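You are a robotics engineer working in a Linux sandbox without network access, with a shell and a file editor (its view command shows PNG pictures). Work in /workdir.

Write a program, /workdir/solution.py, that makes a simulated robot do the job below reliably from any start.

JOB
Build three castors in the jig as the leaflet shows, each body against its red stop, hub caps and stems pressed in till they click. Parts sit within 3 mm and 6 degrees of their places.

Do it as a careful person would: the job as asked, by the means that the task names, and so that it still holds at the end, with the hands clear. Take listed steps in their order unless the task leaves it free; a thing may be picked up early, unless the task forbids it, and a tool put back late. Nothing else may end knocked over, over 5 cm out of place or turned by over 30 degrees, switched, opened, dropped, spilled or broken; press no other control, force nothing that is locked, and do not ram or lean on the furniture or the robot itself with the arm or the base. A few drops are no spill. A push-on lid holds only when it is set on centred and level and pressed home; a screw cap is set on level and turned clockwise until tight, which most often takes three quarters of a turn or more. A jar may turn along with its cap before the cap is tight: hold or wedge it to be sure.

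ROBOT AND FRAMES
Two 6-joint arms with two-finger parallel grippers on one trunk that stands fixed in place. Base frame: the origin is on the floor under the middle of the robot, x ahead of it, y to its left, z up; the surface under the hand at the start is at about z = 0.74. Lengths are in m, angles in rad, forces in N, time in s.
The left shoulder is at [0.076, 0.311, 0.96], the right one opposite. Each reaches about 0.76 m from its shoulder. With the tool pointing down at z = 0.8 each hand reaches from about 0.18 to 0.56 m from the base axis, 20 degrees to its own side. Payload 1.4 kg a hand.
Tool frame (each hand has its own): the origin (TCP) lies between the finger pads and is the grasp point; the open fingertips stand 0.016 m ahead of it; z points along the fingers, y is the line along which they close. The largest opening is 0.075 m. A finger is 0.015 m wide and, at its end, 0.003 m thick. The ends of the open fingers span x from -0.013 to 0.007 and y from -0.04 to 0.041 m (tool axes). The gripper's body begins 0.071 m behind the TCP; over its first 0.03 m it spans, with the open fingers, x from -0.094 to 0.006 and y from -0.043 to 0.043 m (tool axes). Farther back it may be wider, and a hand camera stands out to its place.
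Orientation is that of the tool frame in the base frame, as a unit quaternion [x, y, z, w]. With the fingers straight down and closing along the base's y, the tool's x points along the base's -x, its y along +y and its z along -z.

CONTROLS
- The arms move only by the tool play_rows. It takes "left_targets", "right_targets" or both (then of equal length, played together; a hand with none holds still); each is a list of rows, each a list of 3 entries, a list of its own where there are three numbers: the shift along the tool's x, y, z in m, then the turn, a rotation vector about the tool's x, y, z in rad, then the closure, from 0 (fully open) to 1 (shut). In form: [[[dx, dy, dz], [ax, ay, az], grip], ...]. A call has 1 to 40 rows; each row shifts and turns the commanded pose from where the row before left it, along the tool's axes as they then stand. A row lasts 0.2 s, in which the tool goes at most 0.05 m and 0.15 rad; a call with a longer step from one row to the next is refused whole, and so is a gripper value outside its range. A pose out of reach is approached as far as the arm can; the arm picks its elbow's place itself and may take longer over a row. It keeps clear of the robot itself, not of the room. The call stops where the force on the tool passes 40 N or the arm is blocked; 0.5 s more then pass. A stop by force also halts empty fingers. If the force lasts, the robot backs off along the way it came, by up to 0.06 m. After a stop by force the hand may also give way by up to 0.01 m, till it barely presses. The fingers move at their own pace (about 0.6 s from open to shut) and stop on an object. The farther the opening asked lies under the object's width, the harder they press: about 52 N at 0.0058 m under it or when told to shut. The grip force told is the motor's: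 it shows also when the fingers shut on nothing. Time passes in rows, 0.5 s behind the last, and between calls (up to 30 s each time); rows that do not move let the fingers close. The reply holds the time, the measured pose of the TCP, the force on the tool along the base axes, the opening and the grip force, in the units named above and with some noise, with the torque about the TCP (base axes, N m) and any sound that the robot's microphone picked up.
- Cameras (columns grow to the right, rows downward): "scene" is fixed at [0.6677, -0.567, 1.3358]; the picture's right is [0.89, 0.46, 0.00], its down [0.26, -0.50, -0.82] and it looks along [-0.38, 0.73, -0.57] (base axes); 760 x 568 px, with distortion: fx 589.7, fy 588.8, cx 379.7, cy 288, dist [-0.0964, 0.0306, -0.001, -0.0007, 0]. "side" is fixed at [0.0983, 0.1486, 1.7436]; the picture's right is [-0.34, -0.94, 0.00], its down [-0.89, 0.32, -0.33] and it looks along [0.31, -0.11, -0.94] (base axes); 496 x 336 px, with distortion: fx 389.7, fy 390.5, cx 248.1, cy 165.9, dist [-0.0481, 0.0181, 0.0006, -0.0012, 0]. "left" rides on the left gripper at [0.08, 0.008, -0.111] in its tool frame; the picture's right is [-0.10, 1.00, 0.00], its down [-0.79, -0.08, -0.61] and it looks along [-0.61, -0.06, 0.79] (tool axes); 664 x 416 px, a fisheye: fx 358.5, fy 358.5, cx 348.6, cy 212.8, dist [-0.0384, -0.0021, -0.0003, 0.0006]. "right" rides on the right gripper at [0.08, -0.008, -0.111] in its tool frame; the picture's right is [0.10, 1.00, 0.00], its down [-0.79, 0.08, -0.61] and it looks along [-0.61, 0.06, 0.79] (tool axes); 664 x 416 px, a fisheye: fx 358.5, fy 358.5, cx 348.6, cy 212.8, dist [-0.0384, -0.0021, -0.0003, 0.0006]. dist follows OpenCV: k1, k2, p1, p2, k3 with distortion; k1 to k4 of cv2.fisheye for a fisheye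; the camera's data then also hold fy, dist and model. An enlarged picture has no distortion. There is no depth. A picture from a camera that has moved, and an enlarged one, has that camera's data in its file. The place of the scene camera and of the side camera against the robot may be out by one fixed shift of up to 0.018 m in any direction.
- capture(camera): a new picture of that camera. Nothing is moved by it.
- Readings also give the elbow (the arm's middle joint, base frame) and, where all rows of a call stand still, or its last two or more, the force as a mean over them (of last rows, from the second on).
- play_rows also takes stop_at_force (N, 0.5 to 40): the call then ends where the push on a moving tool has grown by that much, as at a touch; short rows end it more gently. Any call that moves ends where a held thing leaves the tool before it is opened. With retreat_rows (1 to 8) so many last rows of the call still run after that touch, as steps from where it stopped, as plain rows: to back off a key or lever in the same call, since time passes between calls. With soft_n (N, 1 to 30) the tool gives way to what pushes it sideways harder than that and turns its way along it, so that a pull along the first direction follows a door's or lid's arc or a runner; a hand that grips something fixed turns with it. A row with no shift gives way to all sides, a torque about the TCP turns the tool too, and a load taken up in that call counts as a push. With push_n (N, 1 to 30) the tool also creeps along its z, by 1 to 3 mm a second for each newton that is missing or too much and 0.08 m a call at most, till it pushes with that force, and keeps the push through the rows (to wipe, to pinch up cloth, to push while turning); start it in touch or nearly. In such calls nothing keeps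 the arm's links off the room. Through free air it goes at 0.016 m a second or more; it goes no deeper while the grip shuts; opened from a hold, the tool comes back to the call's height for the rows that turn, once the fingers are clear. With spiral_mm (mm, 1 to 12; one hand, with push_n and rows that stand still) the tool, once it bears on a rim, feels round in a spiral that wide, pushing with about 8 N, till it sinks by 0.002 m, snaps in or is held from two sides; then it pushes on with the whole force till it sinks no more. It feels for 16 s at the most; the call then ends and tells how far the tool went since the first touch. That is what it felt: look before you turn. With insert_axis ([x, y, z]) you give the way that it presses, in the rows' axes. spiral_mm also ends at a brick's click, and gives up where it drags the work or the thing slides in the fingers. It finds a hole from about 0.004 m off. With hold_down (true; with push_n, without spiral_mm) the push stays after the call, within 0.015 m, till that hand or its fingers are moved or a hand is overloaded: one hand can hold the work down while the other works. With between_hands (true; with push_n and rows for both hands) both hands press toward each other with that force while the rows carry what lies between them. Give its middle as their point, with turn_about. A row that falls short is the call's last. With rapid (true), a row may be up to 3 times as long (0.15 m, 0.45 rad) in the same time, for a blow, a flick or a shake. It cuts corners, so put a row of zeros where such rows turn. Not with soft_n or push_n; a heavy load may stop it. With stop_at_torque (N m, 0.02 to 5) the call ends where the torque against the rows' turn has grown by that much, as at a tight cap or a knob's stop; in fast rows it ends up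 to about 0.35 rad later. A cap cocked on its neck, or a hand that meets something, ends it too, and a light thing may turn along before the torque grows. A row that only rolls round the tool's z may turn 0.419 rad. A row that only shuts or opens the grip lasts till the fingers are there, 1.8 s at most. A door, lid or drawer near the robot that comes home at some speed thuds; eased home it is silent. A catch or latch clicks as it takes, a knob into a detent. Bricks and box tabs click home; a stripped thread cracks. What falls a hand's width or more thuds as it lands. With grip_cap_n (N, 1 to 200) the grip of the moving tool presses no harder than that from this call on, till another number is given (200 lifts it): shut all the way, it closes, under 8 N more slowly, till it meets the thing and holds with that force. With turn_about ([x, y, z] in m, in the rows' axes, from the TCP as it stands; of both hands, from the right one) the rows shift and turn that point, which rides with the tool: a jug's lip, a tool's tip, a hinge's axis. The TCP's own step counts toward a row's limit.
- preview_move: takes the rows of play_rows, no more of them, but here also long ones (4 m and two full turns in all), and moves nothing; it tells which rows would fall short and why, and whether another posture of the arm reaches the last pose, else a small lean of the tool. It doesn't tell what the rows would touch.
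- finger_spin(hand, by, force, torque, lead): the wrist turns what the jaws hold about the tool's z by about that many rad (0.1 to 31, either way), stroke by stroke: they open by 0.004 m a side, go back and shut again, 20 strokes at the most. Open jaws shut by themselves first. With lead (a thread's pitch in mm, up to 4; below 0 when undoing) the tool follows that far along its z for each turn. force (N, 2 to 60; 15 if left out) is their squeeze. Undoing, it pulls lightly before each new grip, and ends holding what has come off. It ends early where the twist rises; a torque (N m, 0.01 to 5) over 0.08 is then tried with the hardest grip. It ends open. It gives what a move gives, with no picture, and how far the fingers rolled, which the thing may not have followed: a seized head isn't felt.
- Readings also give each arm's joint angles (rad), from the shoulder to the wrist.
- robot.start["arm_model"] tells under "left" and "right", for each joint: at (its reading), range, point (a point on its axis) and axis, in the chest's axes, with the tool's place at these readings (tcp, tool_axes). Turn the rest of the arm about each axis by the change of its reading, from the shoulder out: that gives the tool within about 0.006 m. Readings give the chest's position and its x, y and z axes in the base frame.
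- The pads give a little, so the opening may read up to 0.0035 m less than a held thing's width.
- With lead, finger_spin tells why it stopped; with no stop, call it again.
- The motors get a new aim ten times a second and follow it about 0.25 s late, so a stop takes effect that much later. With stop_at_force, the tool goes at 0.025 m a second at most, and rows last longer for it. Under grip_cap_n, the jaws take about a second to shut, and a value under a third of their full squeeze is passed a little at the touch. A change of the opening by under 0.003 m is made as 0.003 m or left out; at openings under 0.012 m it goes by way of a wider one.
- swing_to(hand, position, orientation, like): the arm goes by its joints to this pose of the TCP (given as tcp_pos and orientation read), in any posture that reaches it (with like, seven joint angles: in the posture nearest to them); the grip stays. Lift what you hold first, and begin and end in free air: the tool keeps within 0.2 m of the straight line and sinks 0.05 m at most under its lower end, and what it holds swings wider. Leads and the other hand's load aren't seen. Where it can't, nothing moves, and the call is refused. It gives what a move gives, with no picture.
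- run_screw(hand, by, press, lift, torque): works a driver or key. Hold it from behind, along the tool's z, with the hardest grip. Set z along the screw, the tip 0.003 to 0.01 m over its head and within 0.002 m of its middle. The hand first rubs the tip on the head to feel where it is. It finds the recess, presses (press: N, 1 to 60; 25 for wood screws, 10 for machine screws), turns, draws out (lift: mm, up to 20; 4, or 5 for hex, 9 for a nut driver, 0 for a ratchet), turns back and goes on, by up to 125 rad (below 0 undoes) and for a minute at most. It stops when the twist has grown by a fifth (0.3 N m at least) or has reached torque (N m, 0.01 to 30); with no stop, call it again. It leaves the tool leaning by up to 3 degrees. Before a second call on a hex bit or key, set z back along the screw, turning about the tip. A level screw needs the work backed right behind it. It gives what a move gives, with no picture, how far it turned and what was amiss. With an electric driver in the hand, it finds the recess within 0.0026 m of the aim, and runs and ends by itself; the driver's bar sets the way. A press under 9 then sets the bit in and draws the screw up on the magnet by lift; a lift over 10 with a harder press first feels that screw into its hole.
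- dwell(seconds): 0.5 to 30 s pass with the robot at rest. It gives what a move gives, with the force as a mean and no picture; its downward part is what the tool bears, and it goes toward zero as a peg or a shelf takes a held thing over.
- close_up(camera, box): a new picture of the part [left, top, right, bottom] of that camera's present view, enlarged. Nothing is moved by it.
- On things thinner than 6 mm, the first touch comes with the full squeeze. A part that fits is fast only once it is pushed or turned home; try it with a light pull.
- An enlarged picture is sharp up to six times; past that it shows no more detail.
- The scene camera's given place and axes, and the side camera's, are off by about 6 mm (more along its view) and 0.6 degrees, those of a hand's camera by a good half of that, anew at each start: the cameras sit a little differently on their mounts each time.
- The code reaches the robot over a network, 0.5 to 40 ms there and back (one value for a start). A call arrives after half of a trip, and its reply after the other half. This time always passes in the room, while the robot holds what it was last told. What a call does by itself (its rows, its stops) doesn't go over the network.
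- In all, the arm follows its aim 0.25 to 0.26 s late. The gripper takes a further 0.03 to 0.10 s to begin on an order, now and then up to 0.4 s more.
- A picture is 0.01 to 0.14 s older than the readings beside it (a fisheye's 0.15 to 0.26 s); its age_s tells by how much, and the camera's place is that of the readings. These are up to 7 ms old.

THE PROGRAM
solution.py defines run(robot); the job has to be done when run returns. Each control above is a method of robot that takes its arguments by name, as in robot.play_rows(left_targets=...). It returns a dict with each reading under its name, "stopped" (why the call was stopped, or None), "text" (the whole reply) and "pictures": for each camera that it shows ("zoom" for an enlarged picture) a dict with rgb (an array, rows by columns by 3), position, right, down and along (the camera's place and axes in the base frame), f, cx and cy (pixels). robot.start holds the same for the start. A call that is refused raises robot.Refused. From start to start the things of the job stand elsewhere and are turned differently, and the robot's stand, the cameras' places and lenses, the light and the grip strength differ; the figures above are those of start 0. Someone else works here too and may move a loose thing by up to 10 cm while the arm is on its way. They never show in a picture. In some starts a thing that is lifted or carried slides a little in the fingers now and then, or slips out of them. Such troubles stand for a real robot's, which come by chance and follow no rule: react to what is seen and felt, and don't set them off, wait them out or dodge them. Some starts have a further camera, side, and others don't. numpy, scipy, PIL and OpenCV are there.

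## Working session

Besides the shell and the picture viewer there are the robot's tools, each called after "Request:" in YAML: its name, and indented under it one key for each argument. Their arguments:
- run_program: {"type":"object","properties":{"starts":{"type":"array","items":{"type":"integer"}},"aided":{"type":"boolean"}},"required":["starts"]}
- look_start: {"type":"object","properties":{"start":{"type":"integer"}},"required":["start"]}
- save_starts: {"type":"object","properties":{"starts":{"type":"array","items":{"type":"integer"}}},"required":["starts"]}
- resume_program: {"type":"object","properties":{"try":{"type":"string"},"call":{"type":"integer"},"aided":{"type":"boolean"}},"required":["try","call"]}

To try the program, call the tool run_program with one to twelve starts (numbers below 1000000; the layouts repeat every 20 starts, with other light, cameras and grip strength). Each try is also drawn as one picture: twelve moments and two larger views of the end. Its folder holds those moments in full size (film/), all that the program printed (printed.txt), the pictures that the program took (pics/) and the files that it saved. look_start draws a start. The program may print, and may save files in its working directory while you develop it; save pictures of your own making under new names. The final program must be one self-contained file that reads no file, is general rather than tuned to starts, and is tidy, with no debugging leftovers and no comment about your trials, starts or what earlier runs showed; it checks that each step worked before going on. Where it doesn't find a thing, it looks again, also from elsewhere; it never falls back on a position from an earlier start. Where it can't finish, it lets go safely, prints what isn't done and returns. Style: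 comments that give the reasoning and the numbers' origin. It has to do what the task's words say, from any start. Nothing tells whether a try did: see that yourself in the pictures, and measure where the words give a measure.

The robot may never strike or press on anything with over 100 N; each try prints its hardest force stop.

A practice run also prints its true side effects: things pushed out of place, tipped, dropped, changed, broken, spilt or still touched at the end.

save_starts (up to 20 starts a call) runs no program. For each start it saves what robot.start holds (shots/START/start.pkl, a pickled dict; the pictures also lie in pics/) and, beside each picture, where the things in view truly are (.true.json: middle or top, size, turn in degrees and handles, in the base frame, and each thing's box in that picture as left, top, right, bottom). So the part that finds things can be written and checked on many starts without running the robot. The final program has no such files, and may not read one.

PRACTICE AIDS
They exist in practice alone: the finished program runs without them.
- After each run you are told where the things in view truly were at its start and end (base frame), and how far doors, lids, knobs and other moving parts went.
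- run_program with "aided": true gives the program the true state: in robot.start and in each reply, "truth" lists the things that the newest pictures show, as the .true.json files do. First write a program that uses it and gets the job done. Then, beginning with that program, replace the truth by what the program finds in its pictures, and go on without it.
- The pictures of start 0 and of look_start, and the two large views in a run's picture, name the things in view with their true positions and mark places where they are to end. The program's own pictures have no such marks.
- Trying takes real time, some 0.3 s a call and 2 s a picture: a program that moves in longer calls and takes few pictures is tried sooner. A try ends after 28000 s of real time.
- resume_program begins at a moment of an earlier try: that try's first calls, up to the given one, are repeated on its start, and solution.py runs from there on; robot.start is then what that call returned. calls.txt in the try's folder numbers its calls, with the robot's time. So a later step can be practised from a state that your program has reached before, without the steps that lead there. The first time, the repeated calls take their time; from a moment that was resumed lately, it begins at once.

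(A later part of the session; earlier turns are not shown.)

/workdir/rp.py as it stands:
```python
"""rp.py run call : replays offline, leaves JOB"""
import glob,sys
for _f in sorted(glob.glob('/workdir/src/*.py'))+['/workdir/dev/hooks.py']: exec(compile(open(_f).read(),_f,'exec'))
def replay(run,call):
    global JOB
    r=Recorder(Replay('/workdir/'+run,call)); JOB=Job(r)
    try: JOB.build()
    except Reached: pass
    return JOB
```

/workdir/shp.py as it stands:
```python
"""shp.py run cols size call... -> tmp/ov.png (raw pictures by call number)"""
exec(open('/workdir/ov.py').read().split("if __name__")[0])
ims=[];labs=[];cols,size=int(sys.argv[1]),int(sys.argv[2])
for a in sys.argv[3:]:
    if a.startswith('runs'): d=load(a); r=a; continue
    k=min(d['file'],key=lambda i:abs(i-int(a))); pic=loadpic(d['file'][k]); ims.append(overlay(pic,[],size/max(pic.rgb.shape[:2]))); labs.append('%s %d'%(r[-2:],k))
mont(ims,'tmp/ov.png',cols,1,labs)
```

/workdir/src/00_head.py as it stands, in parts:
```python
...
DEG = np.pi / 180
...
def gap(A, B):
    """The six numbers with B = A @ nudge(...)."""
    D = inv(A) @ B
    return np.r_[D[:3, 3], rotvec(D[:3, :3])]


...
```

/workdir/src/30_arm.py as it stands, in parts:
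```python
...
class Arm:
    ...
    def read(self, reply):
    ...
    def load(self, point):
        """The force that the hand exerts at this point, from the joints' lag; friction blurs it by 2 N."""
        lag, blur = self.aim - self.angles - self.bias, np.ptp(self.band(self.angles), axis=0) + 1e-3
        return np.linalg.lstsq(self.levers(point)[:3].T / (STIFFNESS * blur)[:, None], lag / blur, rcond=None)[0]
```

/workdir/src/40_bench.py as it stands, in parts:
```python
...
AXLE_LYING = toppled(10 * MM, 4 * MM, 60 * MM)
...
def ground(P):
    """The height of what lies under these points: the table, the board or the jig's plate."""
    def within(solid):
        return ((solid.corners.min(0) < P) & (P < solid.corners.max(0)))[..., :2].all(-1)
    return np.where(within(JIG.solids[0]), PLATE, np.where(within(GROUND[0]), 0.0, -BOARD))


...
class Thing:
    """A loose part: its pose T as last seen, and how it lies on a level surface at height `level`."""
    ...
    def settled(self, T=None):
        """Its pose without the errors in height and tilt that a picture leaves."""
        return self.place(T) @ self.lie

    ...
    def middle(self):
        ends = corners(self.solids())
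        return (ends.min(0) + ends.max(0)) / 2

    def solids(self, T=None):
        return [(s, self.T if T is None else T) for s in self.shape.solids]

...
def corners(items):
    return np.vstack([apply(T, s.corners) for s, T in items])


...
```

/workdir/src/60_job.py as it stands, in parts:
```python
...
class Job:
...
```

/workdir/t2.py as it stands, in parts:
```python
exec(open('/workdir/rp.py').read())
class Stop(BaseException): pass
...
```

```bash
cd /workdir; grep -n "axle" runs/045_start123/log.txt | grep -v "fit o" | head -40 | cut -c1-170
```

```text
171: 45 candidate axle 0.48 0.79 [ 115. -290.   -1.] 0.23
177: 45 candidate axle 0.40 0.73 [-145. -300.   -3.] 0.18
183: 45 candidate axle 0.31 0.51 [-117.  127.   -1.] 0.02
189: 45 candidate axle 0.24 0.65 [-140. -313.   -7.] 0.34
194: 45 candidate axle 0.23 0.31 [ 39. 219.  -1.] -0.03
197: 45 candidate axle 0.22 0.42 [216.  63.   1.] 0.01
206: 48 confirm axle 0.01 [-117.  127.   -1.]
267: 52 confirm axle 0.13 [-140. -313.   -7.]
328: 56 confirm axle 0.28 [216.  63.   1.]
459: 60 candidate axle 0.44 0.59 [  90. -325.    2.] -92.63
462: 60 candidate axle 0.34 0.57 [159. 307.   8.] 178.89
467: 60 candidate axle 0.32 0.54 [-108. -403.   -1.] 7.52
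472: 60 candidate axle 0.30 0.58 [ -65. -401.    4.] 35.86
478: 60 candidate axle 0.30 0.50 [-44. 139.  10.] -1.66
482: 60 candidate axle 0.30 0.64 [-201.  286.    1.] -86.22
487: 60 candidate axle 0.30 0.26 [ 58. 139.  10.] -177.93
492: 60 candidate axle 0.29 0.52 [  41. -385.    2.] 162.52
501: 63 confirm axle 0.51 [  94. -332.    1.]
627: 68 ways axle 0 0.55 left 3
642: 82    held o581_axle n 140 share 0.80 moved [ 0.15 -0.03  0.6 ] [-0.02  0.06 -0.  ] 0.80
644: 84    held o583_axle n 84 share 0.88 moved [-0.03  0.07  0.15] [ 0.07 -0.01  0.  ] 0.88
647: 86    held o585_axle n 84 share 0.86 moved [0.   0.1  0.27] [-0.04 -0.03  0.  ] 0.86
650: 88    held o587_axle n 84 share 0.88 moved [-0.   -0.    0.07] [ 0.04  0.04 -0.  ] 0.88
653: 90    held o589_axle n 84 share 0.88 moved [-0.01 -0.03  0.07] [ 0.01 -0.02  0.  ] 0.88
656: 92    held o591_axle n 84 share 0.87 moved [0.01 0.06 0.2 ] [ 0.02  0.04 -0.  ] 0.87
659: 94    held o593_axle n 84 share 0.87 moved [-0.04 -0.01  0.08] [-0.02 -0.02  0.  ] 0.87
665:100 sitting axle 0.76 [ 0.5   0.38 -0.19] 0.12 0.00
667:100 DONE axle 0 208.60
668:100 ways axle 1 0.94 left 2
689:117    held o613_axle n 134 share 0.77 moved [-0.16  0.3   0.31] [0.07 0.05 0.  ] 0.77
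691:119    held o615_axle n 85 share 0.90 moved [-0.08  0.13  0.12] [-0.08 -0.17  0.  ] 0.90
694:121    held o617_axle n 84 share 0.89 moved [-0.02  0.01  0.02] [-0.07 -0.09  0.  ] 0.89
697:123    held o619_axle n 85 share 0.86 moved [ 0.02 -0.04 -0.01] [ 0.01  0.01 -0.  ] 0.86
700:125    held o621_axle n 85 share 0.90 moved [-0.02  0.05  0.01] [0. 0. 0.] 0.90
706:131 sitting axle 0.77 [ 0.65  0.4  -0.22] 0.16 -0.00
708:131 DONE axle 1 260.50
709:131 ways axle 2 inf None 1
710:131 ways axle 2 inf None 1
711:131 TROUBLE Trouble('no axle can be brought to the nest')
712:131 ways axle 2 inf None 1
```

```bash
cd /workdir; sed -n '499,502p;590,627p' runs/045_start123/log.txt | grep -v "fit o" | cut -c1-170; python3 shp.py 4 400 runs/045_start123 62 63 64 65 66 67 68 131
```

```text
 63 confirm axle 0.51 [  94. -332.    1.]
 64    jig o448_jig n 0 share 0.00 moved [0. 0. 0.] [0. 0. 0.]
 68 stereo 0.61 0.66 0.56 [  96.79 -363.24   -5.35] [-0.09 -1.   -0.04] False
 68 ways axle 0 0.55 left 3
```

View /workdir/tmp/ov.png

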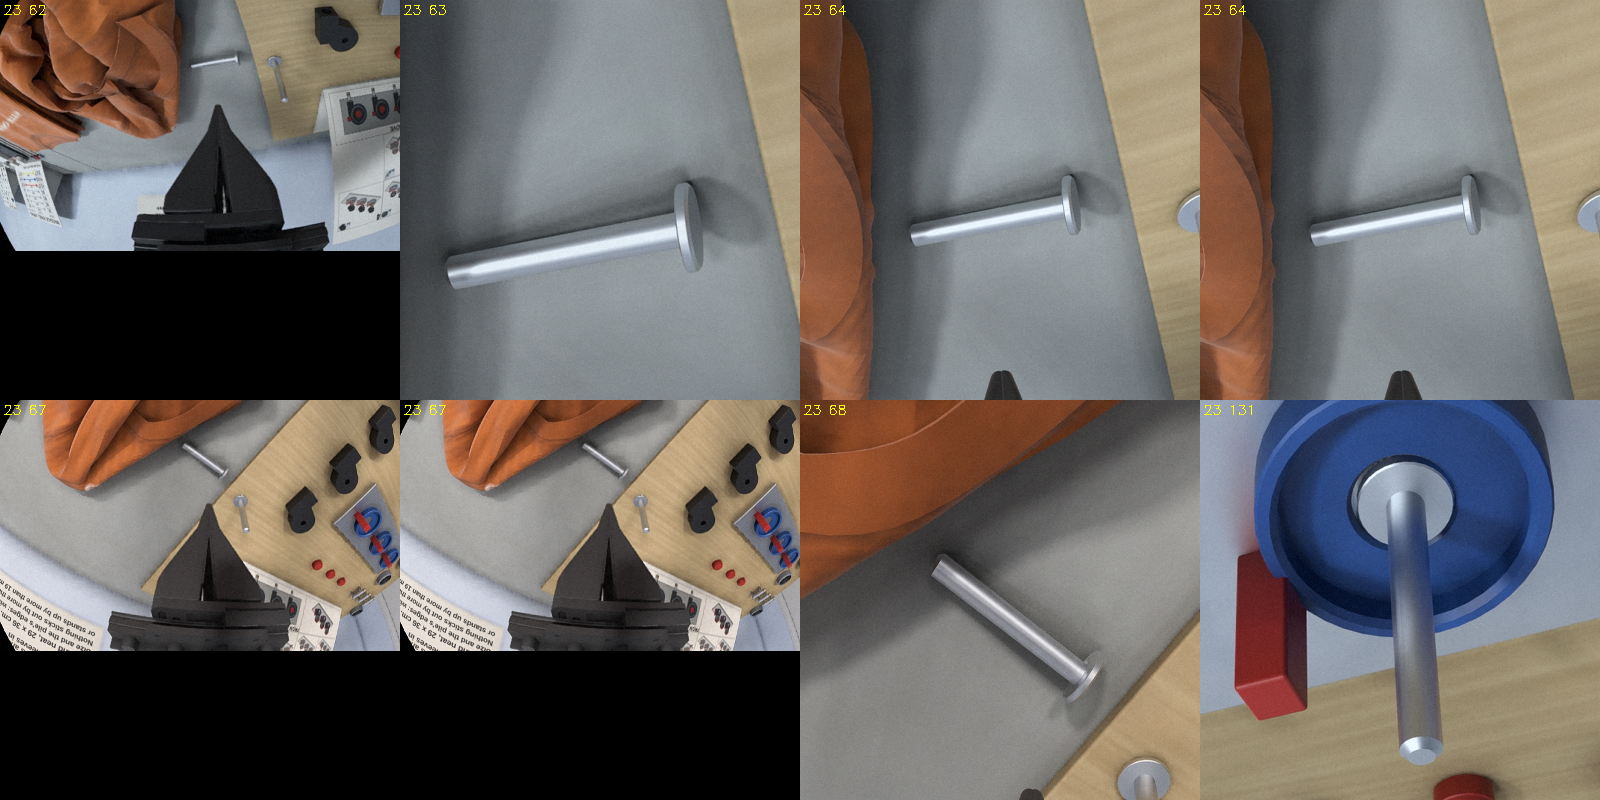

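```bash
cd /workdir; cat > t3.py <<'EOF'
exec(open('/workdir/rp.py').read())
class Stop(BaseException): pass
def choose(self,shape,nest): raise Stop()
Job.choose=choose
ol=Thing.lean
def lean(self,T):
    print('lean in',T,'lie',self.lie is AXLE_LYING)
    t=self.T; self.T=T; lv=self.level; self.level=float(ground(self.middle())); print('off',gap(self.settled(),T)[:3]*1e3,gap(self.settled(),T)[3:]/DEG,'level',self.level, 'lowest',min(corners(self.solids()), key=lambda point: point[2])); self.T=t; self.level=lv
    ol(self,T); print('out',self.T,self.level)
Thing.lean=lean
try: replay('runs/045_start123',69)
except Stop: pass
print(AXLE_LYING)
EOF
time python3 t3.py; sed -n '500,626p' runs/045_start123/log.txt | awk '{print $1,$2,$3,$5,$7}' | tail -24 | tr '\n' ';'; cat src/45_finding.py
```

```text
lean in [[-0.68  0.46 -0.58  0.24]
 [-0.29 -0.89 -0.36  0.08]
 [-0.68 -0.08  0.73  0.  ]
 [ 0.    0.    0.    1.  ]] lie False
off [0.   0.   3.76] [-5.91 42.42  2.3 ] level 0.0 lowest [ 0.23  0.08 -0.  ]
out [[-0.68  0.46 -0.58  0.24]
 [-0.29 -0.89 -0.36  0.08]
 [-0.68 -0.08  0.73  0.01]
 [ 0.    0.    0.    1.  ]] 0.0
lean in [[-0.    1.   -0.09  0.1 ]
 [ 0.04 -0.09 -1.   -0.33]
 [-1.   -0.01 -0.04 -0.01]
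 [ 0.    0.    0.    1.  ]] lie True
off [6.78 0.05 0.05] [ 0.04 -3.61 -0.31] level -0.0085 lowest [ 0.1  -0.33 -0.02]
out [[-0.    1.   -0.09  0.1 ]
 [ 0.04 -0.09 -1.   -0.33]
 [-1.   -0.01 -0.04 -0.01]
 [ 0.    0.    0.    1.  ]] -0.0085
[[-0.1   0.    1.    0.  ]
 [ 0.    1.    0.    0.  ]
 [-1.    0.   -0.1   0.01]
 [ 0.    0.    0.    1.  ]]
68 fit o548_axle 197 0.39;68 fit o549_axle 198 0.37;68 fit o550_axle 195 0.40;68 fit o551_axle 166 0.48;68 fit o552_axle 166 0.50;68 fit o553_axle 166 0.48;68 fit o554_axle 167 0.36;68 fit o555_axle 166 0.38;68 fit o556_axle 179 0.65;68 fit o557_axle 179 0.65;68 fit o558_axle 179 0.65;68 fit o559_axle 161 0.63;68 fit o560_axle 161 0.63;68 fit o561_axle 179 0.66;68 fit o562_axle 179 0.66;68 fit o563_axle 179 0.60;68 fit o564_axle 179 0.35;68 fit o565_axle 180 0.59;68 fit o566_axle 166 0.56;68 fit o567_axle 166 0.56;68 fit o568_axle 166 0.57;68 fit o569_axle 166 0.52;68 fit o570_axle 166 0.57;68 stereo 0.61 0.56 96.79;
# ---------------------------------------------------------------- finding parts

CELL, TILE = 2.5 * MM, 24      # the search steps by a cell; a tile of cells shares one outline
SEARCHED = (-230 * MM, 240 * MM, -420 * MM, 360 * MM)     # up to the leaflet, and a strip of table round the board
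ALL_ROUND = np.arange(0, 360, 6) * DEG
# The ways in which each part may rest and be turned, the usual ones first.
LIES = {AXLE: [(UPRIGHT, [0.0]), (AXLE_LYING, ALL_ROUND)],
        WHEEL: [(UPRIGHT, [0.0])],
        BODY: [(UPRIGHT, [0.0]), (UPRIGHT, ALL_ROUND), (BODY_FLIPPED, ALL_ROUND), (BODY_ON_SIDE, ALL_ROUND)],
        CAP: [(UPRIGHT, [0.0]), (CAP_ON_SIDE, ALL_ROUND)],
        STEM: [(CRADLED, [0.0]), (STEM_LYING, ALL_ROUND)]}


def bare_logarithm(view):
    """The view's log colours, with NaN where the hand or a known thing is in the way."""
    picture = view.pictures[0]
    mask = np.zeros(picture.rgb.shape[:2], np.uint8)
    for solid, T in view.cover():
        cv2.fillConvexPoly(mask, cv2.convexHull(picture.project(apply(T, solid.points)).astype(np.int32)), 1)
    log = cv2.GaussianBlur(np.log(picture.rgb + 10), (0, 0), 0.8)
    log[cv2.dilate(mask, np.ones((7, 7))) > 0] = np.nan
    return log


def outline_scores(view, log, shape, T, offsets):
    """For the shape at T, shifted by each offset: how much of its outline is in sight, and how well that shows."""
    picture, seen = view.pictures[0], inv(view.camera) @ T
    P, u, normal, kind, group = visible_edges(picture, shape, seen, [], border=-150)
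    if len(P) < 12:
        return 0.0, 0.0
    few = np.linspace(0, len(P) - 1, min(len(P), 36)).astype(int)
    C, u, normal, kind, group = apply(seen, P[few]), u[few], normal[few], kind[few], group[few]
    slopes = np.stack([(picture.project(C + MM * axis) - u) / MM for axis in view.camera[:3, :3]])
    pixels = (u + (offsets @ slopes.reshape(3, -1)).reshape(len(offsets), -1, 2)).astype(np.float32)
    inside, outside = (cv2.remap(log, pixels + np.float32(side * normal), None, cv2.INTER_NEAREST,
                                 borderValue=[np.nan] * 3) for side in (-2, 2))
    step = inside - outside
    merit = np.where(kind == ANY, np.abs(step).max(2), np.einsum('nkc,kc->nk', step, EDGE_WEIGHTS[kind]))
    merit = np.tanh(1.5 * np.maximum(merit / EDGE_STEP[kind] - 0.2, 0))
    # Steel and rubber are grey: log red over blue is under 0.3 on them, 0.5 on the board and over 1 on cloth.
    tints = [np.abs(side[..., 0] - side[..., 2]) for side in (inside, outside)]
    merit *= np.where(kind == ANY, np.clip(2 - np.maximum(tints[0], tints[1] - 0.5) / 0.3, 0, 1), 1)
    sight, merit = np.isfinite(merit), np.nan_to_num(merit)
    # Any straight edge looks like a shank, so the ends have to show as well.
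    shares = [(merit[:, part].sum(1) + 0.2) / (sight[:, part].sum(1) + 1)
              for part in (group == 0, group > 0) if part.any()]
    return sight.mean(1), sight.mean(1) * np.prod(shares, 0)**(1 / len(shares))


def likely_places(views, shape, lie, yaws, area):
    """(score, place) for the shape, the likeliest first, by how well its outline shows in all the views together."""
    x0, x1, y0, y1 = area
    grid = ground_grid(x0, x1, y0, y1, CELL, 0.0)
    grid[..., 2] = ground(grid)
    centring = shift(*-corners([(s, lie) for s in shape.solids]).mean(0)[:2], 0)
    tiles = [np.s_[i:i + TILE, j:j + TILE]
             for i in range(0, grid.shape[0], TILE) for j in range(0, grid.shape[1], TILE)]
    # Beyond 0.42 m a pixel is more than a millimetre, and thin parts fade.
    near = [(view, bare_logarithm(view), [(tile, grid[tile].mean((0, 1))) for tile in tiles]) for view in views]
    near = [(view, log, [(tile, c) for tile, c in centres if norm(c - view.camera[:3, 3]) < 0.42
                         and view.pictures[0].shows(apply(inv(view.camera), c), -30)]) for view, log, centres in near]
    scores = []
    for yaw in yaws:
        sums = np.zeros((2, *grid.shape[:2]))
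        for view, log, centres in near:
            own = np.zeros_like(sums)
            for tile, c in centres:
                offsets = (grid[tile] - c).reshape(-1, 3)
                found = outline_scores(view, log, shape, flat(*c, yaw) @ centring @ lie, offsets)
                for layer, values in zip(own, found):
                    layer[tile].flat = values * (0.3 / norm(c - view.camera[:3, 3]))**2
            # The views agree only to a cell or so.
            sums += [cv2.dilate(layer, np.ones((3, 3))) for layer in own]
        # Clutter fits any outline a little, wherever it is laid; a part stands out from its surroundings.
        score = sums[1] / (sums[0] + 0.3)
        scores.append(score - 0.7 * cv2.blur(score, (13, 13)))
    scores = np.array(scores)
    best = scores.max(0)
    return [(best[i, j], flat(*grid[i, j], yaws[scores[:, i, j].argmax()]) @ centring)
            for i, j in peaks(best, 10, 7) if best[i, j] > 0.2]


def candidates(bench, views, shape, lie, yaws, area):
    """(clearness, thing) for what may be such a part and is not yet known, the clearest first."""
    found = []
    for score, place in likely_places(views, shape, lie, yaws, area):
        thing = Thing(shape, place, lie)
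        # A part that leans on something seems to reach into it, but not with its middle.
        if bench.vacant(thing.middle()):
            ranges = [norm(view.camera[:3, 3] - place[:3, 3]) for view in views]
            fits = [views[i].resting(thing, 2.5 * MM) for i in np.argsort(ranges)[::-1] if ranges[i] < 0.45]
            found.append((score, clearness(*fits), thing))
            note('candidate', shape.name, score, clearness(*fits), thing.T[:3, 3].round(3) * 1e3, heading(thing.place()[:3, 0]) / DEG)  # DEV
    return [(clear, thing) for score, clear, thing in sorted(found, key=lambda f: -f[0] * f[1]) if clear > 0.3]
real	1m20.762s
user	1m21.419s
sys	0m0.204s
```

```bash
cd /workdir; grep -n "TROUBLE\|DONE stem\|DONE cap\|confirm\|stereo\|detour\|sitting stem\|shut\|guess" runs/045_start121/log.txt | awk -F'[: ]+' '$2>600 || $3>600' | cut -c1-150 | tail -70
```

```text
1423:698 TROUBLE Lost('a stem is not where it was')
1442:703 confirm stem 0.42 [-76.  69.  17.]
1494:704 guess 0.76 [-64.84  71.55   2.85] [ 0.52 -0.01  0.85]
1567:707 stereo 0.78 0.79 0.77 [-53.34  70.5   21.92] [ 0.52 -0.01  0.85] False
1656:710 confirm stem 0.36 [39. 88. 16.]
1708:711 guess 0.48 [37.69 87.4  16.09] [-0.05  0.99  0.16]
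1781:714 stereo 0.07 0.01 0.41 [ 40.79 105.7   18.26] [-0.03 -0.99  0.11] True
1790:717 confirm stem 0.27 [ 46. 128.  16.]
1842:718 guess 0.28 [ 41.35 128.56  18.23] [-0.81 -0.    0.58]
1874:723 confirm stem 0.00 [-46. -85.  16.]
1926:724 guess 0.25 [-48.08  -7.85  19.83] [ 0.03 -0.99 -0.11]
1935:727 confirm stem 0.00 [-41. -46.  16.]
1987:728 guess 0.40 [-43.94 -25.49   9.7 ] [-0.42  0.44  0.8 ]
2060:731 stereo 0.40 0.39 0.40 [-50.47 -11.02  36.86] [-0.55  0.48  0.68] False
2069:734 confirm stem 0.00 [-43. 162.   5.]
2121:735 guess 0.09 [-56.4  128.58  32.44] [ 0.46  0.39 -0.8 ]
2145:740 confirm stem 0.38 [-17.  92.  16.]
2197:741 guess 0.42 [  5.   104.75  15.23] [-0.86 -0.48  0.16]
2270:744 stereo 0.46 0.51 0.41 [-14.65 107.57  28.31] [-0.77 -0.12  0.62] False
2279:747 confirm stem 0.01 [-35.  84.  16.]
2331:748 guess 0.11 [-25.76 103.    15.01] [-0.12 -0.98  0.18]
2468:783 confirm stem 0.07 [-133.  331.    9.]
2520:784 guess 0.43 [-99.7  339.25  -8.33] [-0.61 -0.04  0.79]
2593:787 stereo 0.10 0.01 0.18 [-108.95  338.86   10.7 ] [-0.57 -0.46  0.68] False
2656:788 confirm stem 0.00 [-110.  373.   -3.]
2708:789 guess 0.22 [-110.06  353.4    -5.29] [-0.36  0.56  0.74]
2717:792 confirm stem 0.01 [-224.  196.   -3.]
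2769:793 guess 0.09 [-234.36  192.28   15.21] [ 0.24 -0.79 -0.57]
2778:796 confirm stem 0.00 [  36. -105.   16.]
2830:797 guess 0.40 [ 30.17 -65.27  33.35] [ 0.23 -0.82 -0.53]
2903:800 stereo 0.21 0.00 0.21 [ 21.7  -66.06  59.22] [-0.14  0.92  0.37] False
2952:819 confirm stem 0.41 [-80.  75.  17.]
3004:820 guess 0.61 [-66.74  71.12   3.83] [ 0.66 -0.01  0.75]
3077:823 stereo 0.73 0.76 0.70 [-53.9   70.76  21.9 ] [ 0.52 -0.01  0.85] False
3079:823 detour 7.28 left [-65.7   71.06   2.42] [-135.89   72.06    0.  ] -30.00 False
3090:832 shut 13.30 49.90
3091:834 TROUBLE Lost('a stem is not where it was')
3107:839 confirm stem 0.41 [-76.  68.  17.]
3159:840 guess 0.69 [-8.76 77.17 22.14] [-0.99 -0.11  0.  ]
3232:843 stereo 0.77 0.77 0.76 [-52.82  72.04  22.02] [0.51 0.01 0.86] False
3321:846 confirm stem 0.40 [40. 88. 15.]
3373:847 guess 0.49 [39.38 87.83 13.5 ] [0.   1.   0.08]
3446:850 stereo 0.43 0.00 0.43 [ 26.43 103.37  37.88] [ 0.28  0.86 -0.44] False
3455:853 confirm stem 0.07 [ 47. 128.  16.]
3507:854 guess 0.28 [ 40.43 128.56  16.24] [-0.67  0.02  0.74]
3541:859 confirm stem 0.12 [-23.  97.  16.]
3593:860 guess 0.40 [-15.05 103.23  14.58] [-0.73 -0.68  0.12]
3666:863 stereo 0.41 0.39 0.43 [-27.87  90.36  21.62] [-0.78 -0.55  0.28] False
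3675:866 confirm stem 0.00 [-43. -45.  16.]
3727:867 guess 0.38 [-45.57 -27.28  14.82] [-0.2   0.9   0.38]
3753:872 confirm stem 0.18 [-23.  89.  16.]
3805:873 guess 0.43 [-7.18 85.7  18.51] [-0.99 -0.15  0.03]
3878:876 stereo 0.84 0.00 0.84 [-6.6  88.46 18.26] [-0.97 -0.21  0.11] True
3904:895 confirm stem 0.03 [-225.  330.    9.]
3956:896 guess 0.12 [-180.67  335.78   -8.29] [-0.85 -0.02  0.53]
4018:899 confirm stem 0.26 [ 49. 130.  16.]
4070:900 guess 0.33 [ 38.87 128.6   18.  ] [-0.66  0.02  0.75]
4184:919 confirm stem 0.00 [-112.  374.   -3.]
4236:920 guess 0.21 [-108.73  329.81   -8.11] [-0.26  0.83  0.49]
4245:923 confirm stem 0.01 [-226.  194.   -3.]
4297:924 guess 0.09 [-239.22  154.66   26.26] [ 0.29  0.65 -0.7 ]
4306:927 confirm stem 0.00 [  36. -103.   16.]
4358:928 guess 0.34 [ 37.78 -91.89  17.22] [-0.26  0.84  0.47]
4470:947 confirm stem 0.47 [-7. 84. 16.]
4522:948 guess 0.58 [-4.38 81.52 17.81] [-1.   -0.03 -0.02]
4595:951 stereo 0.56 0.57 0.53 [-32.27  78.6   18.27] [-0.96 -0.04 -0.27] False
4604:955 confirm stem 0.03 [-121. -433.   -3.]
4656:956 guess 0.14 [-116.91 -433.21   -5.6 ] [-0.09  0.77  0.63]
4665:959 confirm stem 0.02 [-222. -382.   -3.]
4717:960 guess 0.11 [-243.72 -384.2    22.67] [ 0.27  0.79 -0.56]
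```

```bash
cd /workdir; awk '$1>=660 && $1<=698' runs/045_start121/log.txt | grep -v "jig o\|landed" | cut -c1-160 | tail -42; awk '$1>=823 && $1<=834' runs/045_start121/log.txt | grep -v "jig o\|landed" | tail -12 | cut -c1-160;  python3 shp.py 4 400 runs/045_start121 683 686 692 695 703 707 826 830
```

```text
678    fit o1051_body n 24 share 0.24 moved [-0.2   0.73 -0.15] [-0.15  0.3  -0.96]
678    held o1052_stem n 70 share 0.66 moved [-0.02  0.05  0.25] [ 0.01  0.18 -0.  ] 0.66
678 line up ahead 5.10 miss [-0.01 -0.19  1.24] askew 0.93
681    fit o1055_body n 12 share 0.00 moved [0. 0. 0.] [0. 0. 0.]
681    fit o1056_body n 12 share 0.00 moved [0. 0. 0.] [0. 0. 0.]
681    fit o1057_body n 12 share 0.00 moved [0. 0. 0.] [0. 0. 0.]
681    fit o1058_body n 0 share 0.00 moved [0. 0. 0.] [0. 0. 0.]
681    fit o1059_body n 18 share 0.19 moved [-0.24  0.1  -0.14] [ 0.02 -0.06 -2.15]
681    fit o1060_body n 42 share 0.29 moved [-0.31  1.88 -0.2 ] [-0.43  0.65 -1.94]
681    fit o1061_body n 59 share 0.34 moved [-2.48  2.84 -0.1 ] [-1.19  0.86 -4.09]
681    held o1062_stem n 70 share 0.65 moved [-0.01 -0.07 -0.1 ] [-0.08 -0.04 -0.  ] 0.65
681 line up ahead 3.21 miss [-0.02 -0.27 -1.35] askew 1.04
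684    fit o1065_body n 12 share 0.00 moved [0. 0. 0.] [0. 0. 0.]
684    fit o1066_body n 12 share 0.00 moved [0. 0. 0.] [0. 0. 0.]
684    fit o1067_body n 12 share 0.00 moved [0. 0. 0.] [0. 0. 0.]
684    fit o1068_body n 0 share 0.00 moved [0. 0. 0.] [0. 0. 0.]
684    fit o1069_body n 18 share 0.16 moved [-0.18  0.07 -0.11] [-0.   -0.04 -0.72]
684    fit o1070_body n 76 share 0.39 moved [-3.08  1.59 -0.13] [-1.03  0.97 -6.23]
684    fit o1071_body n 30 share 0.20 moved [-0.19  1.36 -0.22] [-0.36  0.66  3.59]
684    held o1072_stem n 68 share 0.71 moved [ 0.02 -0.05 -0.2 ] [-0.21 -0.14 -0.02] 0.71
684 line up ahead 3.98 miss [ 0.02  0.4  -0.89] askew 0.88
685 tried [ 0.  0. -0.] 0 7.34 [ 1.94 -0.05 -1.44]
686 home 1.06 [ 2.35 -0.12 -2.3 ]
692    fit o1075_stem n 160 share 0.38 moved [ 2.56  1.12 -0.44] [-1.19  2.36 -0.  ]
692 sitting stem 0.05 [-0.38  2.14 -4.43] 2.64 -0.00
692    fit o1076_stem n 185 share 0.34 moved [0.61 1.32 0.09] [-5.54  1.9  -0.02]
692 sitting stem 0.00 [-5.81  6.11 -2.08] 5.85 -0.02
692    fit o1077_stem n 185 share 0.33 moved [-0.15  1.32  3.54] [-5.66  2.04 -0.02]
692 sitting stem 0.00 [-8.37  6.35 -1.41] 6.01 -0.02
695    fit o1080_stem n 161 share 0.32 moved [0.37 0.7  1.16] [ 1.98 -1.08  0.  ]
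695 sitting stem 0.02 [ 1.07 -0.96  0.49] 2.26 0.00
695    fit o1081_stem n 193 share 0.35 moved [-0.75  0.75  3.63] [1.6  0.03 0.  ]
695 sitting stem 0.02 [-2.42 -0.4   0.73] 1.60 0.00
695    fit o1082_stem n 209 share 0.28 moved [-0.73  0.79  2.71] [0.9  0.66 0.  ]
695 sitting stem 0.11 [-9.28  0.6   0.23] 1.12 0.00
698    fit o1085_stem n 153 share 0.23 moved [0.34 1.09 1.82] [-4.   -0.26 -0.02]
698 sitting stem 0.00 [ 1.95  4.2  -0.11] 4.00 -0.02
698    fit o1086_stem n 213 share 0.22 moved [0.75 1.03 1.37] [-9.31  1.55 -0.03]
698 sitting stem 0.01 [-4.77  8.77 -1.92] 9.43 -0.03
698    fit o1087_stem n 208 share 0.19 moved [0.27 0.76 3.42] [ 0.79  1.52 -0.  ]
698 sitting stem 0.16 [-8.59  0.62 -1.46] 1.71 -0.00
698 TROUBLE Lost('a stem is not where it was')
823    fit o2635_stem n 136 share 0.58 moved [ 0.17 -0.08 -1.11] [ 0.89 -0.83  0.04]
823 stereo 0.73 0.76 0.70 [-53.9   70.76  21.9 ] [ 0.52 -0.01  0.85] False
823 ways stem 2 inf None 1
823 detour 7.28 left [-65.7   71.06   2.42] [-135.89   72.06    0.  ] -30.00 False
825    fit o2637_stem n 116 share 0.80 moved [1.34 0.14 0.34] [ 0.09 -0.04 -0.14]
826    fit o2639_stem n 240 share 0.76 moved [-0.05  0.03 -0.41] [-0.31 -0.21  0.56]
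828    fit o2641_stem n 143 share 0.81 moved [-0.01  0.83  0.65] [ 0.17 -0.34 -0.13]
828 pick miss [-0.99 -1.47 -0.62] [0.34 0.02 0.28]
830    fit o2643_stem n 144 share 0.82 moved [-0.13 -1.37  0.26] [ 0.21  0.21 -0.42]
830 pick miss [ 0.36 -0.76  0.43] [0.51 0.5  0.37]
832 shut 13.30 49.90
834 TROUBLE Lost('a stem is not where it was')
```

View /workdir/tmp/ov.png

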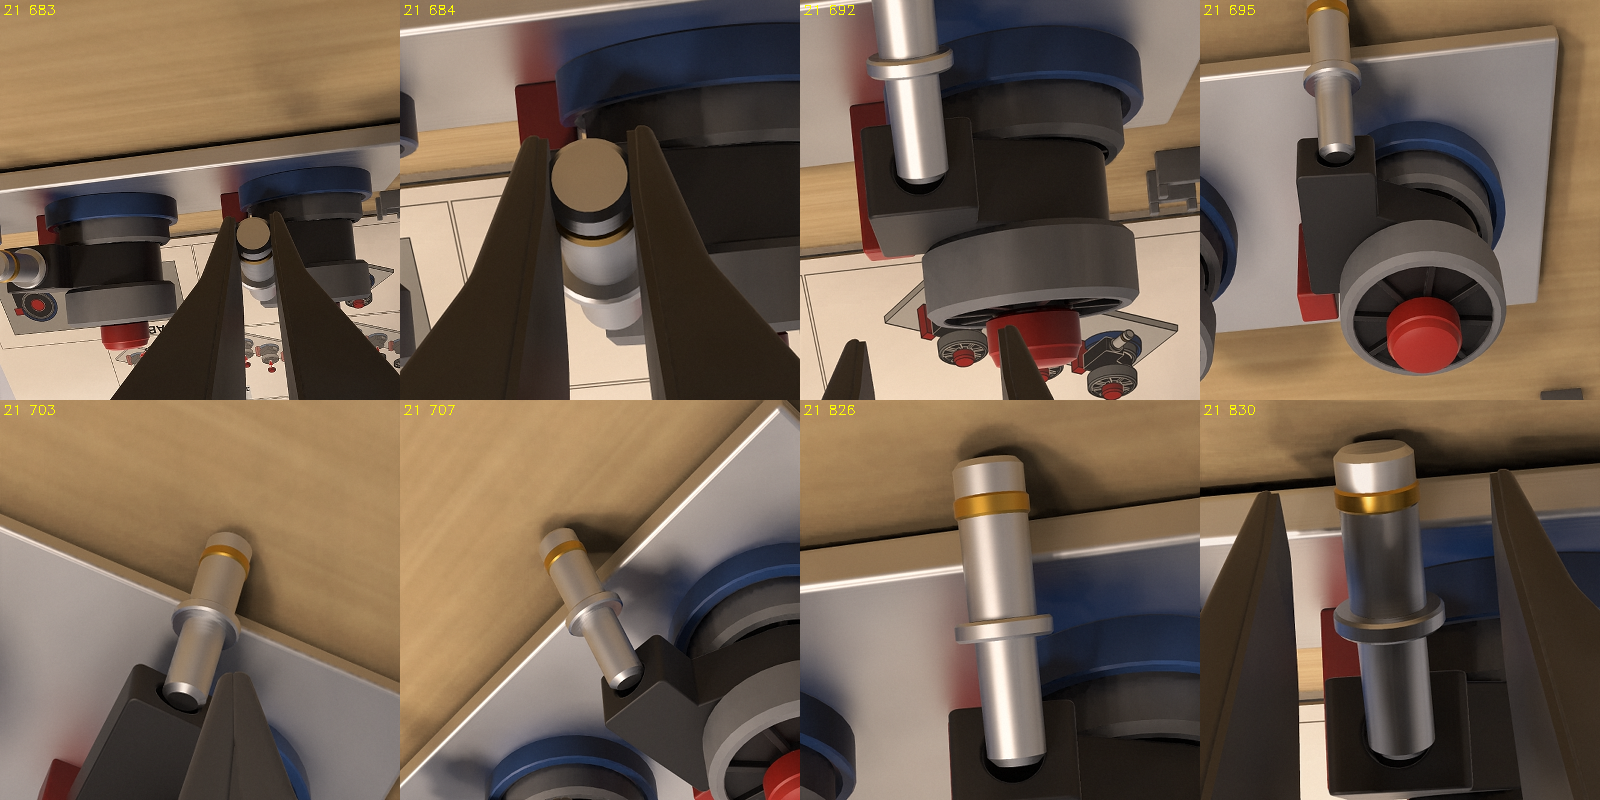

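```bash
cd /workdir; cat > t4.py <<'EOF'
import pickle,sys,numpy as np
np.set_printoptions(suppress=True,linewidth=200,precision=1)
d=pickle.load(open(sys.argv[1]+'/rec.pkl','rb'))
for i in range(int(sys.argv[2]),int(sys.argv[3])+1):
    n,k,q=d['rec'][i-1]
    rows=k.get('left_targets')
    print(i,n,len(rows) if rows else '', 'grip %.2f'%rows[-1][2] if rows else '', 't %.1f'%q['time_s'],np.array(q['left_tcp_pos'])*1e3,'F',q['left_force'],'open %.1f'%(q['left_opening']*1e3),q['left_finger_force'],q.get('stopped'),[l for l in q['text'].split('\n') if 'sound' in l.lower() or 'heard' in l.lower()])
EOF
python3 t4.py runs/045_start121 660 692; awk '$1>=640 && $1<=678' runs/045_start121/log.txt | grep -v "jig o\|landed\|n 12 share\|n 0 share" | cut -c1-130 | tail -48
```

```text
641 vice miss [-0.51  0.01 -0.59] [0.01 0.26 0.1 ]
643 TEXT heard: snap
644 clamped 55.90 49.90 5
648 DONE stem 1 1116.60
648 ways stem 2 0.75 left 1
650    fit o992_stem n 101 share 0.81 moved [ 1.04  0.15 -1.21] [-0.34  0.43 -0.02]
651    fit o994_stem n 242 share 0.74 moved [0.87 0.24 0.78] [-0.18  0.36 -0.02]
653    fit o996_stem n 131 share 0.78 moved [ 0.26 -1.19  1.56] [ 0.21  0.18 -0.01]
653 pick miss [ 2.04 -1.32  0.76] [ 0.15 -0.1   0.02]
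655    fit o998_stem n 131 share 0.77 moved [ 0.81 -0.61 -0.92] [-0.06  0.32 -0.02]
655 pick miss [-1.72  0.28 -0.22] [ 0.09  0.36 -0.38]
657 shut 9.70 50.30
661    held o1001_stem n 95 share 0.67 moved [-0.97  0.35  1.09] [ 0.07 -0.13  0.  ] 0.58
663    slid? o1003_stem n 78 share 0.64 moved [ 0.03  0.15 -0.21] [ 0.47 -0.32  0.  ] 0.59 0.64 [ -0.34   0.6   -1.31  12.8  355.8
663    fit o1004_body n 171 share 0.30 moved [0.52 0.98 0.3 ] [-0.25 -0.02  3.  ]
664    fit o1006_body n 241 share 0.32 moved [0.23 0.85 0.33] [-0.45 -0.27  2.56]
664    fit o1007_body n 241 share 0.31 moved [0.91 0.92 0.25] [-0.25 -0.39  2.68]
664    fit o1008_body n 241 share 0.31 moved [0.71 0.09 0.27] [-0.19 -0.08  0.3 ]
664    fit o1009_body n 241 share 0.31 moved [ 0.67 -0.12  0.01] [-0.07 -0.18 -0.15]
664    fit o1010_body n 279 share 0.28 moved [1.24 0.02 0.44] [-0.38 -0.2  -0.29]
664    fit o1011_body n 244 share 0.31 moved [ 0.29 -1.4   0.36] [-0.28 -0.55  0.47]
664    fit o1012_body n 241 share 0.31 moved [0.7  1.37 0.31] [-0.3  -0.32  0.02]
669    fit o1015_body n 22 share 0.17 moved [-0.03  0.08 -0.19] [ 0.02 -0.08 -0.52]
669    fit o1016_body n 22 share 0.18 moved [-0.22  0.02 -0.17] [ 0.02 -0.07 -0.6 ]
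669    fit o1017_body n 22 share 0.17 moved [-0.2  -0.01 -0.15] [ 0.02 -0.06  0.  ]
669    fit o1018_body n 16 share 0.08 moved [ 0. -0.  0.] [0.   0.   0.07]
669    fit o1019_body n 26 share 0.21 moved [-0.17  0.12 -0.13] [-0.05 -0.03  0.13]
669    fit o1020_body n 26 share 0.24 moved [-0.66 -0.71 -0.45] [ 0.29 -0.3   1.05]
669    fit o1021_body n 22 share 0.16 moved [-0.2   0.08 -0.15] [-0.05 -0.04  1.3 ]
669    held o1022_stem n 70 share 0.58 moved [-0.71 -0.61 12.57] [ 1.17 -0.81 -0.23] 0.58
669 line up ahead -6.81 miss [0.09 1.54 0.51] askew 1.49
672    fit o1026_body n 24 share 0.07 moved [-0.65 -0.04 -0.46] [ 0.18 -0.24 -5.73]
672    fit o1027_body n 28 share 0.22 moved [-0.11  0.13 -0.04] [-0.04 -0.08 -2.34]
672    fit o1028_body n 124 share 0.14 moved [ 0.71  0.79 -0.16] [ -0.14   0.41 -11.91]
672    fit o1029_body n 114 share 0.19 moved [-0.38  1.05 -0.29] [-0.46  0.62  3.69]
672    fit o1030_body n 126 share 0.20 moved [-0.7   2.08 -0.16] [-0.24  0.49  3.87]
672    fit o1031_body n 30 share 0.27 moved [-0.06 -0.02 -0.05] [-0.06  0.01  4.07]
672    held o1032_stem n 68 share 0.59 moved [0.06 0.12 0.41] [ 0.48 -0.19  0.01] 0.59
672 line up ahead 4.15 miss [0.01 0.13 1.64] askew 0.72
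675    fit o1040_body n 24 share 0.22 moved [-0.14  0.15 -0.06] [-0.01 -0.11 -4.27]
675    fit o1041_body n 22 share 0.18 moved [-0.2   0.25 -0.07] [-0.04 -0.03 -3.48]
675    held o1042_stem n 70 share 0.63 moved [ 0.2  -0.07  2.44] [-0.25 -0.32 -0.03] 0.63
675 line up ahead 1.00 miss [-0.04 -0.75  2.13] askew 0.48
678    fit o1049_body n 22 share 0.28 moved [-0.22  0.88 -0.16] [-0.14  0.29 -4.98]
678    fit o1050_body n 30 share 0.19 moved [-0.26  0.71 -0.21] [-0.22  0.27  3.04]
678    fit o1051_body n 24 share 0.24 moved [-0.2   0.73 -0.15] [-0.15  0.3  -0.96]
678    held o1052_stem n 70 share 0.66 moved [-0.02  0.05  0.25] [ 0.01  0.18 -0.  ] 0.66
678 line up ahead 5.10 miss [-0.01 -0.19  1.24] askew 0.93Traceback (most recent call last):
  File "/workdir/t4.py", line 7, in <module>
    print(i,n,len(rows) if rows else '', 'grip %.2f'%rows[-1][2] if rows else '', 't %.1f'%q['time_s'],np.array(q['left_tcp_pos'])*1e3,'F',q['left_force'],'open %.1f'%(q['left_opening']*1e3),q['left_finger_force'],q.get('stopped'),[l for l in q['text'].split('\n') if 'sound' in l.lower() or 'heard' in l.lower()])
                                                                                           ~^^^^^^^^^^
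KeyError: 'time_s'
```

```bash
cd /workdir; sed -n 195,367p src/30_arm.py
```

```text
    def call(self, control, **arguments):
        try:
            reply = getattr(self.robot, control)(**arguments)
        except self.robot.Refused as refusal:
            self.in_step = False
            raise Trouble(f'{control} was refused: {refusal}') from None
        sounds = [line for line in reply['text'].splitlines() if line.startswith('heard')]
        self.clicks += sum('snap' in sound or 'click' in sound for sound in sounds)
        return reply

    def read(self, reply):
        self.reply = reply
        self.opening = reply[self.side + '_opening']
        turn = Rotation.from_quat(reply[self.side + '_orientation']).as_matrix()
        self.read_pose = pose(turn, reply[self.side + '_tcp_pos'])
        # The angles are rounded to 1 mrad, the TCP to 0.1 mm: it gives the long links another digit.
        a = self.linkage.angles(reply[self.side + '_joint angles'])
        T, axes, points = self.linkage.forward(a)
        J = np.cross(axes, T[:3, 3] - points).T
        miss = apply(inv(self.chest), self.read_pose[:3, 3]) - T[:3, 3]
        self.angles = a + J.T @ np.linalg.solve(J @ J.T + 0.02 * np.eye(3), miss)

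    def tool(self, a=None):
        return self.drift @ self.calibration.frames(self.angles if a is None else a)[0]

    def solve(self, T, room=0.03):
        a = self.calibration.solve(inv(self.drift) @ T)
        return a if a is not None and self.linkage.room(a) > room else None

    def levers(self, point):
        """How a point of the hand moves, and how the hand turns, for each joint."""
        twists = self.calibration.frames(self.angles)[1]
        return np.vstack([twists[:3] - skew(point) @ twists[3:], twists[3:]])

    def lose_step(self):
        self.habit *= 0
        self.aim, self.in_step = self.angles + self.bias, False
        self.command = self.linkage.forward(self.aim)[0]

    def get_in_step(self):
        """Rows are relative to a commanded pose that no reading tells; swing_to sets it outright."""
        if self.in_step:
            return
        self.habit *= 0
        aim = self.angles + self.bias
        T = self.chest @ self.linkage.forward(aim)[0]
        T[:3, 3] = T[:3, 3].round(4)
        try:
            self.read(self.call('swing_to', hand=self.side, position=T[:3, 3].tolist(),
                                orientation=Rotation.from_matrix(T[:3, :3]).as_quat().tolist(),
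                                like=self.reply[self.side + '_joint angles']))
        except Trouble:
            return     # it is refused close to the robot's body; rows that are a little off lead away from there
        self.aim, self.command, self.in_step = aim, inv(self.chest) @ T, True

    def play(self, aims, opening=None, rest=1):
        """One row for each aim, then rows of rest."""
        aims = list(aims) + [aims[-1] if len(aims) else self.aim] * rest
        if opening is not None:
            self.closure = float(np.clip(1 - opening / WIDEST, 0, 1))
        rows = []
        for aim in aims:
            start = self.command
            step = gap(start, self.linkage.forward(aim)[0])
            parts = int(max(norm(step[:3]) / 0.047, norm(step[3:]) / 0.145)) + 1
            for k in range(1, parts + 1):
                # The robot rounds a row to 0.1 mm and 0.01 degrees; what is rounded off goes into the next one.
                row = gap(self.command, start @ nudge(step * k / parts))
                row = (row / ROW_UNITS).round() * ROW_UNITS * (aim is not self.aim)
                self.command = self.command @ nudge(row)
                rows.append([*row.reshape(2, 3).tolist(), self.closure])
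            self.aim = aim
        self.aim = self.aim.copy()
        for first in range(0, len(rows), 40):
            targets = {self.side + '_targets': rows[first:first + 40]}
            self.read(self.call('play_rows', **targets, grip_cap_n=self.squeeze))
            # A row that falls short is no stop, but it leaves the commanded pose unknown all the same.
            reason = self.reply['stopped'] or next((key for key in self.reply if 'out of reach' in key), None)
            if reason:
                self.lose_step()
                raise Stopped(reason)

    def band(self, a):
        """How far the aim is ahead of each joint while it slides down and while it slides up."""
        weight = self.linkage.weight(a)
        friction = np.outer((-1, 1), FRICTION + RUBBING * np.abs(weight))
        return np.sort(friction - DROOP * weight / STIFFNESS + self.habit, 0)

    @property
    def bias(self):
        return self.band(self.angles).mean(0)

    def follow(self, path, pace=30 * MM, free=True, opening=None):
        """Goes through these angles at up to `pace` a row, each aim ahead of its joint by the friction."""
        path = np.array([self.angles, *path])
        # A joint's turn is counted as the way it takes the tool; the wrist's somewhat more, for the turn itself.
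        way = np.r_[0, np.cumsum(np.abs(np.diff(path, axis=0) * [0.5, 0.45, 0.4, 0.3, 0.3, 0.25]).max(1) + 1e-9)]
        rows = int(way[-1] / pace * 1.5) + 2
        marks = way[-1] * (1 - np.cos(np.linspace(0, np.pi, rows + 1))) / 2
        points = np.column_stack([np.interp(marks, way, column) for column in path.T])
        lag, aims, slid = self.bias, [], np.zeros(6)
        for before, point in zip(points, points[1:]):
            low, high = self.band(point)
            lag = np.clip(lag + (point - before) / 3e-3 * (high - low), low, high)
            slid = np.where(slid * (point - before) < 0, 0, slid) + point - before
            aims.append(point + lag)
        self.play(aims, opening)
        if free:
            # Friction differs from arm to arm, so each joint that slid tells it anew:
            # slowly within the usual scatter, quickly beyond it.
            short = points[-1] - self.angles
            lesson = 0.6 * np.clip(short, -0.02, 0.02) - 0.45 * np.clip(short, -0.006, 0.006)
            self.habit = np.clip(self.habit + np.array([slid < -0.003, slid > 0.003]) * lesson, -0.012, 0.012)
            self.in_step &= np.abs(short).max() < 0.03
            note('landed', short * 1e3) if np.abs(short).max() > 0.012 else None  # DEV

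    def line(self, start, end):
        """The angles along a straight line of the tool."""
        step = gap(start, end)
        count = int(max(norm(step[:3]) / 0.01, norm(step[3:]) / 0.05)) + 1
        path = [self.solve(start @ nudge(step * k / count), 0.0) for k in range(1, count + 1)]
        if any(a is None for a in path):
            raise Trouble('the way leads out of reach')
        return path

    def glide(self, T, pace=10 * MM, free=True):
        self.follow(self.line(self.tool(), T), pace, free)

    def rise(self, height, pace=8 * MM):
        """The first part of the way is as upright as the arm's reach allows, to get clear of things."""
        clear, top = (self.tool(self.raised(self.angles, h)) for h in (height / 3, height))
        self.follow(self.line(self.tool(), clear) + self.line(clear, top), pace)

    def raised(self, a, height):
        """The angles with the hand that much higher, drawn in towards the shoulder if need be."""
        T = moved(self.tool(a), EZ * height)
        inward = unit((apply(self.calibration.chest, self.linkage.foot) - T[:3, 3]) * [1, 1, 0])
        for back in np.arange(0, 0.15, 0.01):
            b = self.solve(moved(T, inward * back))
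            if b is not None:
                return b
        return a

    def steer(self, point, *steps):
        """The angles that shift a point of the hand by each of these short steps, with the last two
        joints left alone: asked for a mere few mrad, they would stick and then jump by a millimetre."""
        links = np.array([[1, 0, 0], [0, 1, 0], [0, 0, 1], [0, -1, -1], [0, 0, 0], [0, 0, 0]])
        J = self.levers(point)[:3] @ links
        return [self.angles + links @ np.linalg.solve(J, step) for step in steps]

    def relax(self):
        """Takes any load off the hand, so that it stays where it is when the fingers let go."""
        self.play(np.linspace(self.aim, self.angles + self.bias, 3)[1:], rest=0)

    def set_opening(self, opening, relaxed=True):
        """The fingers' motor shakes the arm, and joints that are still being pulled along would creep on."""
        self.play([self.angles + self.bias if relaxed else self.aim] * 3, opening, rest=0)

    def pushing(self, point, force):
        """How far beyond their place the joints are to be aimed to push with this force at this point.

        The wrist is so soft (0.2 N/mm sideways) that a push by a shifted tool pose would twist the work."""
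        return (self.levers(point)[:3].T @ force) * (1 / STIFFNESS + FLEX)

    def give(self, point, force):
        """How much farther than it is the point is read while it pushes with this force."""
        J = self.levers(point)[:3]
        return J @ (J.T @ force * FLEX)

    def load(self, point):
        """The force that the hand exerts at this point, from the joints' lag; friction blurs it by 2 N."""
        lag, blur = self.aim - self.angles - self.bias, np.ptp(self.band(self.angles), axis=0) + 1e-3
        return np.linalg.lstsq(self.levers(point)[:3].T / (STIFFNESS * blur)[:, None], lag / blur, rcond=None)[0]
```

```bash
cd /workdir; sed -i 's/^    rows=k.get/    if "time_s" not in q: continue\n    rows=k.get/' t4.py; python3 t4.py runs/045_start121 656 692 | cut -c1-130; awk '$1==663' runs/045_start121/log.txt | grep slid; python3 shp.py 4 400 runs/045_start121 655 661 662 663 664 669 672 675
```

```text
656 play_rows 3 grip 0.79 t 1128.9 [568.8 349.4 770.8] F [0.6, 0.1, 0.1] open 15.4 0.0 None []
657 play_rows 3 grip 1.00 t 1130.0 [569.3 349.6 770.8] F [-1.3, -0.2, 0.7] open 9.7 50.3 None []
658 play_rows 7 grip 1.00 t 1132.0 [569.9 350.2 797.4] F [1.1, 0.6, -3.3] open 9.7 49.5 None []
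659 play_rows 28 grip 1.00 t 1138.3 [355.1 220.4 803.6] F [0.9, 0.3, 1.3] open 9.7 50.3 None []
665 play_rows 40 grip 1.00 t 1148.4 [361.9 220.6 796.3] F [0.6, -0.1, 0.5] open 9.7 51.2 None []
666 play_rows 40 grip 1.00 t 1156.9 [369.7 220.5 787.3] F [1.0, -0.5, 2.2] open 9.7 49.6 None []
667 play_rows 15 grip 1.00 t 1160.4 [379.1 219.2 787.4] F [-1.5, 0.6, -0.1] open 9.7 50.5 None []
670 play_rows 17 grip 1.00 t 1164.8 [367.7 220.4 787.6] F [-2.3, -0.2, -0.1] open 9.7 49.8 None []
673 play_rows 12 grip 1.00 t 1168.3 [368.5 221.1 787.6] F [-1.6, -0.5, 0.3] open 9.7 49.7 None []
676 play_rows 14 grip 1.00 t 1172.0 [363.9 221.  789.3] F [-1.3, -0.1, -0.3] open 9.7 50.0 None []
679 play_rows 13 grip 1.00 t 1175.4 [365.7 220.8 791.9] F [-1.3, 0.1, 1.3] open 9.7 49.7 None []
682 play_rows 12 grip 1.00 t 1178.8 [365.3 220.5 791.4] F [-1.7, 0.2, 0.2] open 9.7 50.3 None []
685 play_rows 24 grip 1.00 t 1184.5 [376.6 218.9 789.9] F [-0.8, 0.3, 0.6] open 9.7 49.8 None []
686 play_rows 11 grip 1.00 t 1187.2 [390.3 218.4 789. ] F [-1.3, 1.0, 1.4] open 9.7 49.9 None []
687 play_rows 2 grip 1.00 t 1188.1 [390.3 218.4 789. ] F [0.1, 0.2, -0.1] open 9.7 50.1 None []
688 play_rows 3 grip 0.72 t 1189.5 [391.1 217.9 789.7] F [0.0, -0.2, 0.2] open 20.7 0.1 None []
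689 play_rows 5 grip 0.72 t 1191.0 [380.9 218.9 790.7] F [2.1, -0.9, -1.1] open 20.7 0.1 None []
690 play_rows 20 grip 0.72 t 1195.5 [384.3 218.5 831.1] F [-1.1, 0.0, -1.9] open 20.7 0.0 None []
663    slid? o1003_stem n 78 share 0.64 moved [ 0.03  0.15 -0.21] [ 0.47 -0.32  0.  ] 0.59 0.64 [ -0.34   0.6   -1.31  12.8  355.85   0.31]
```

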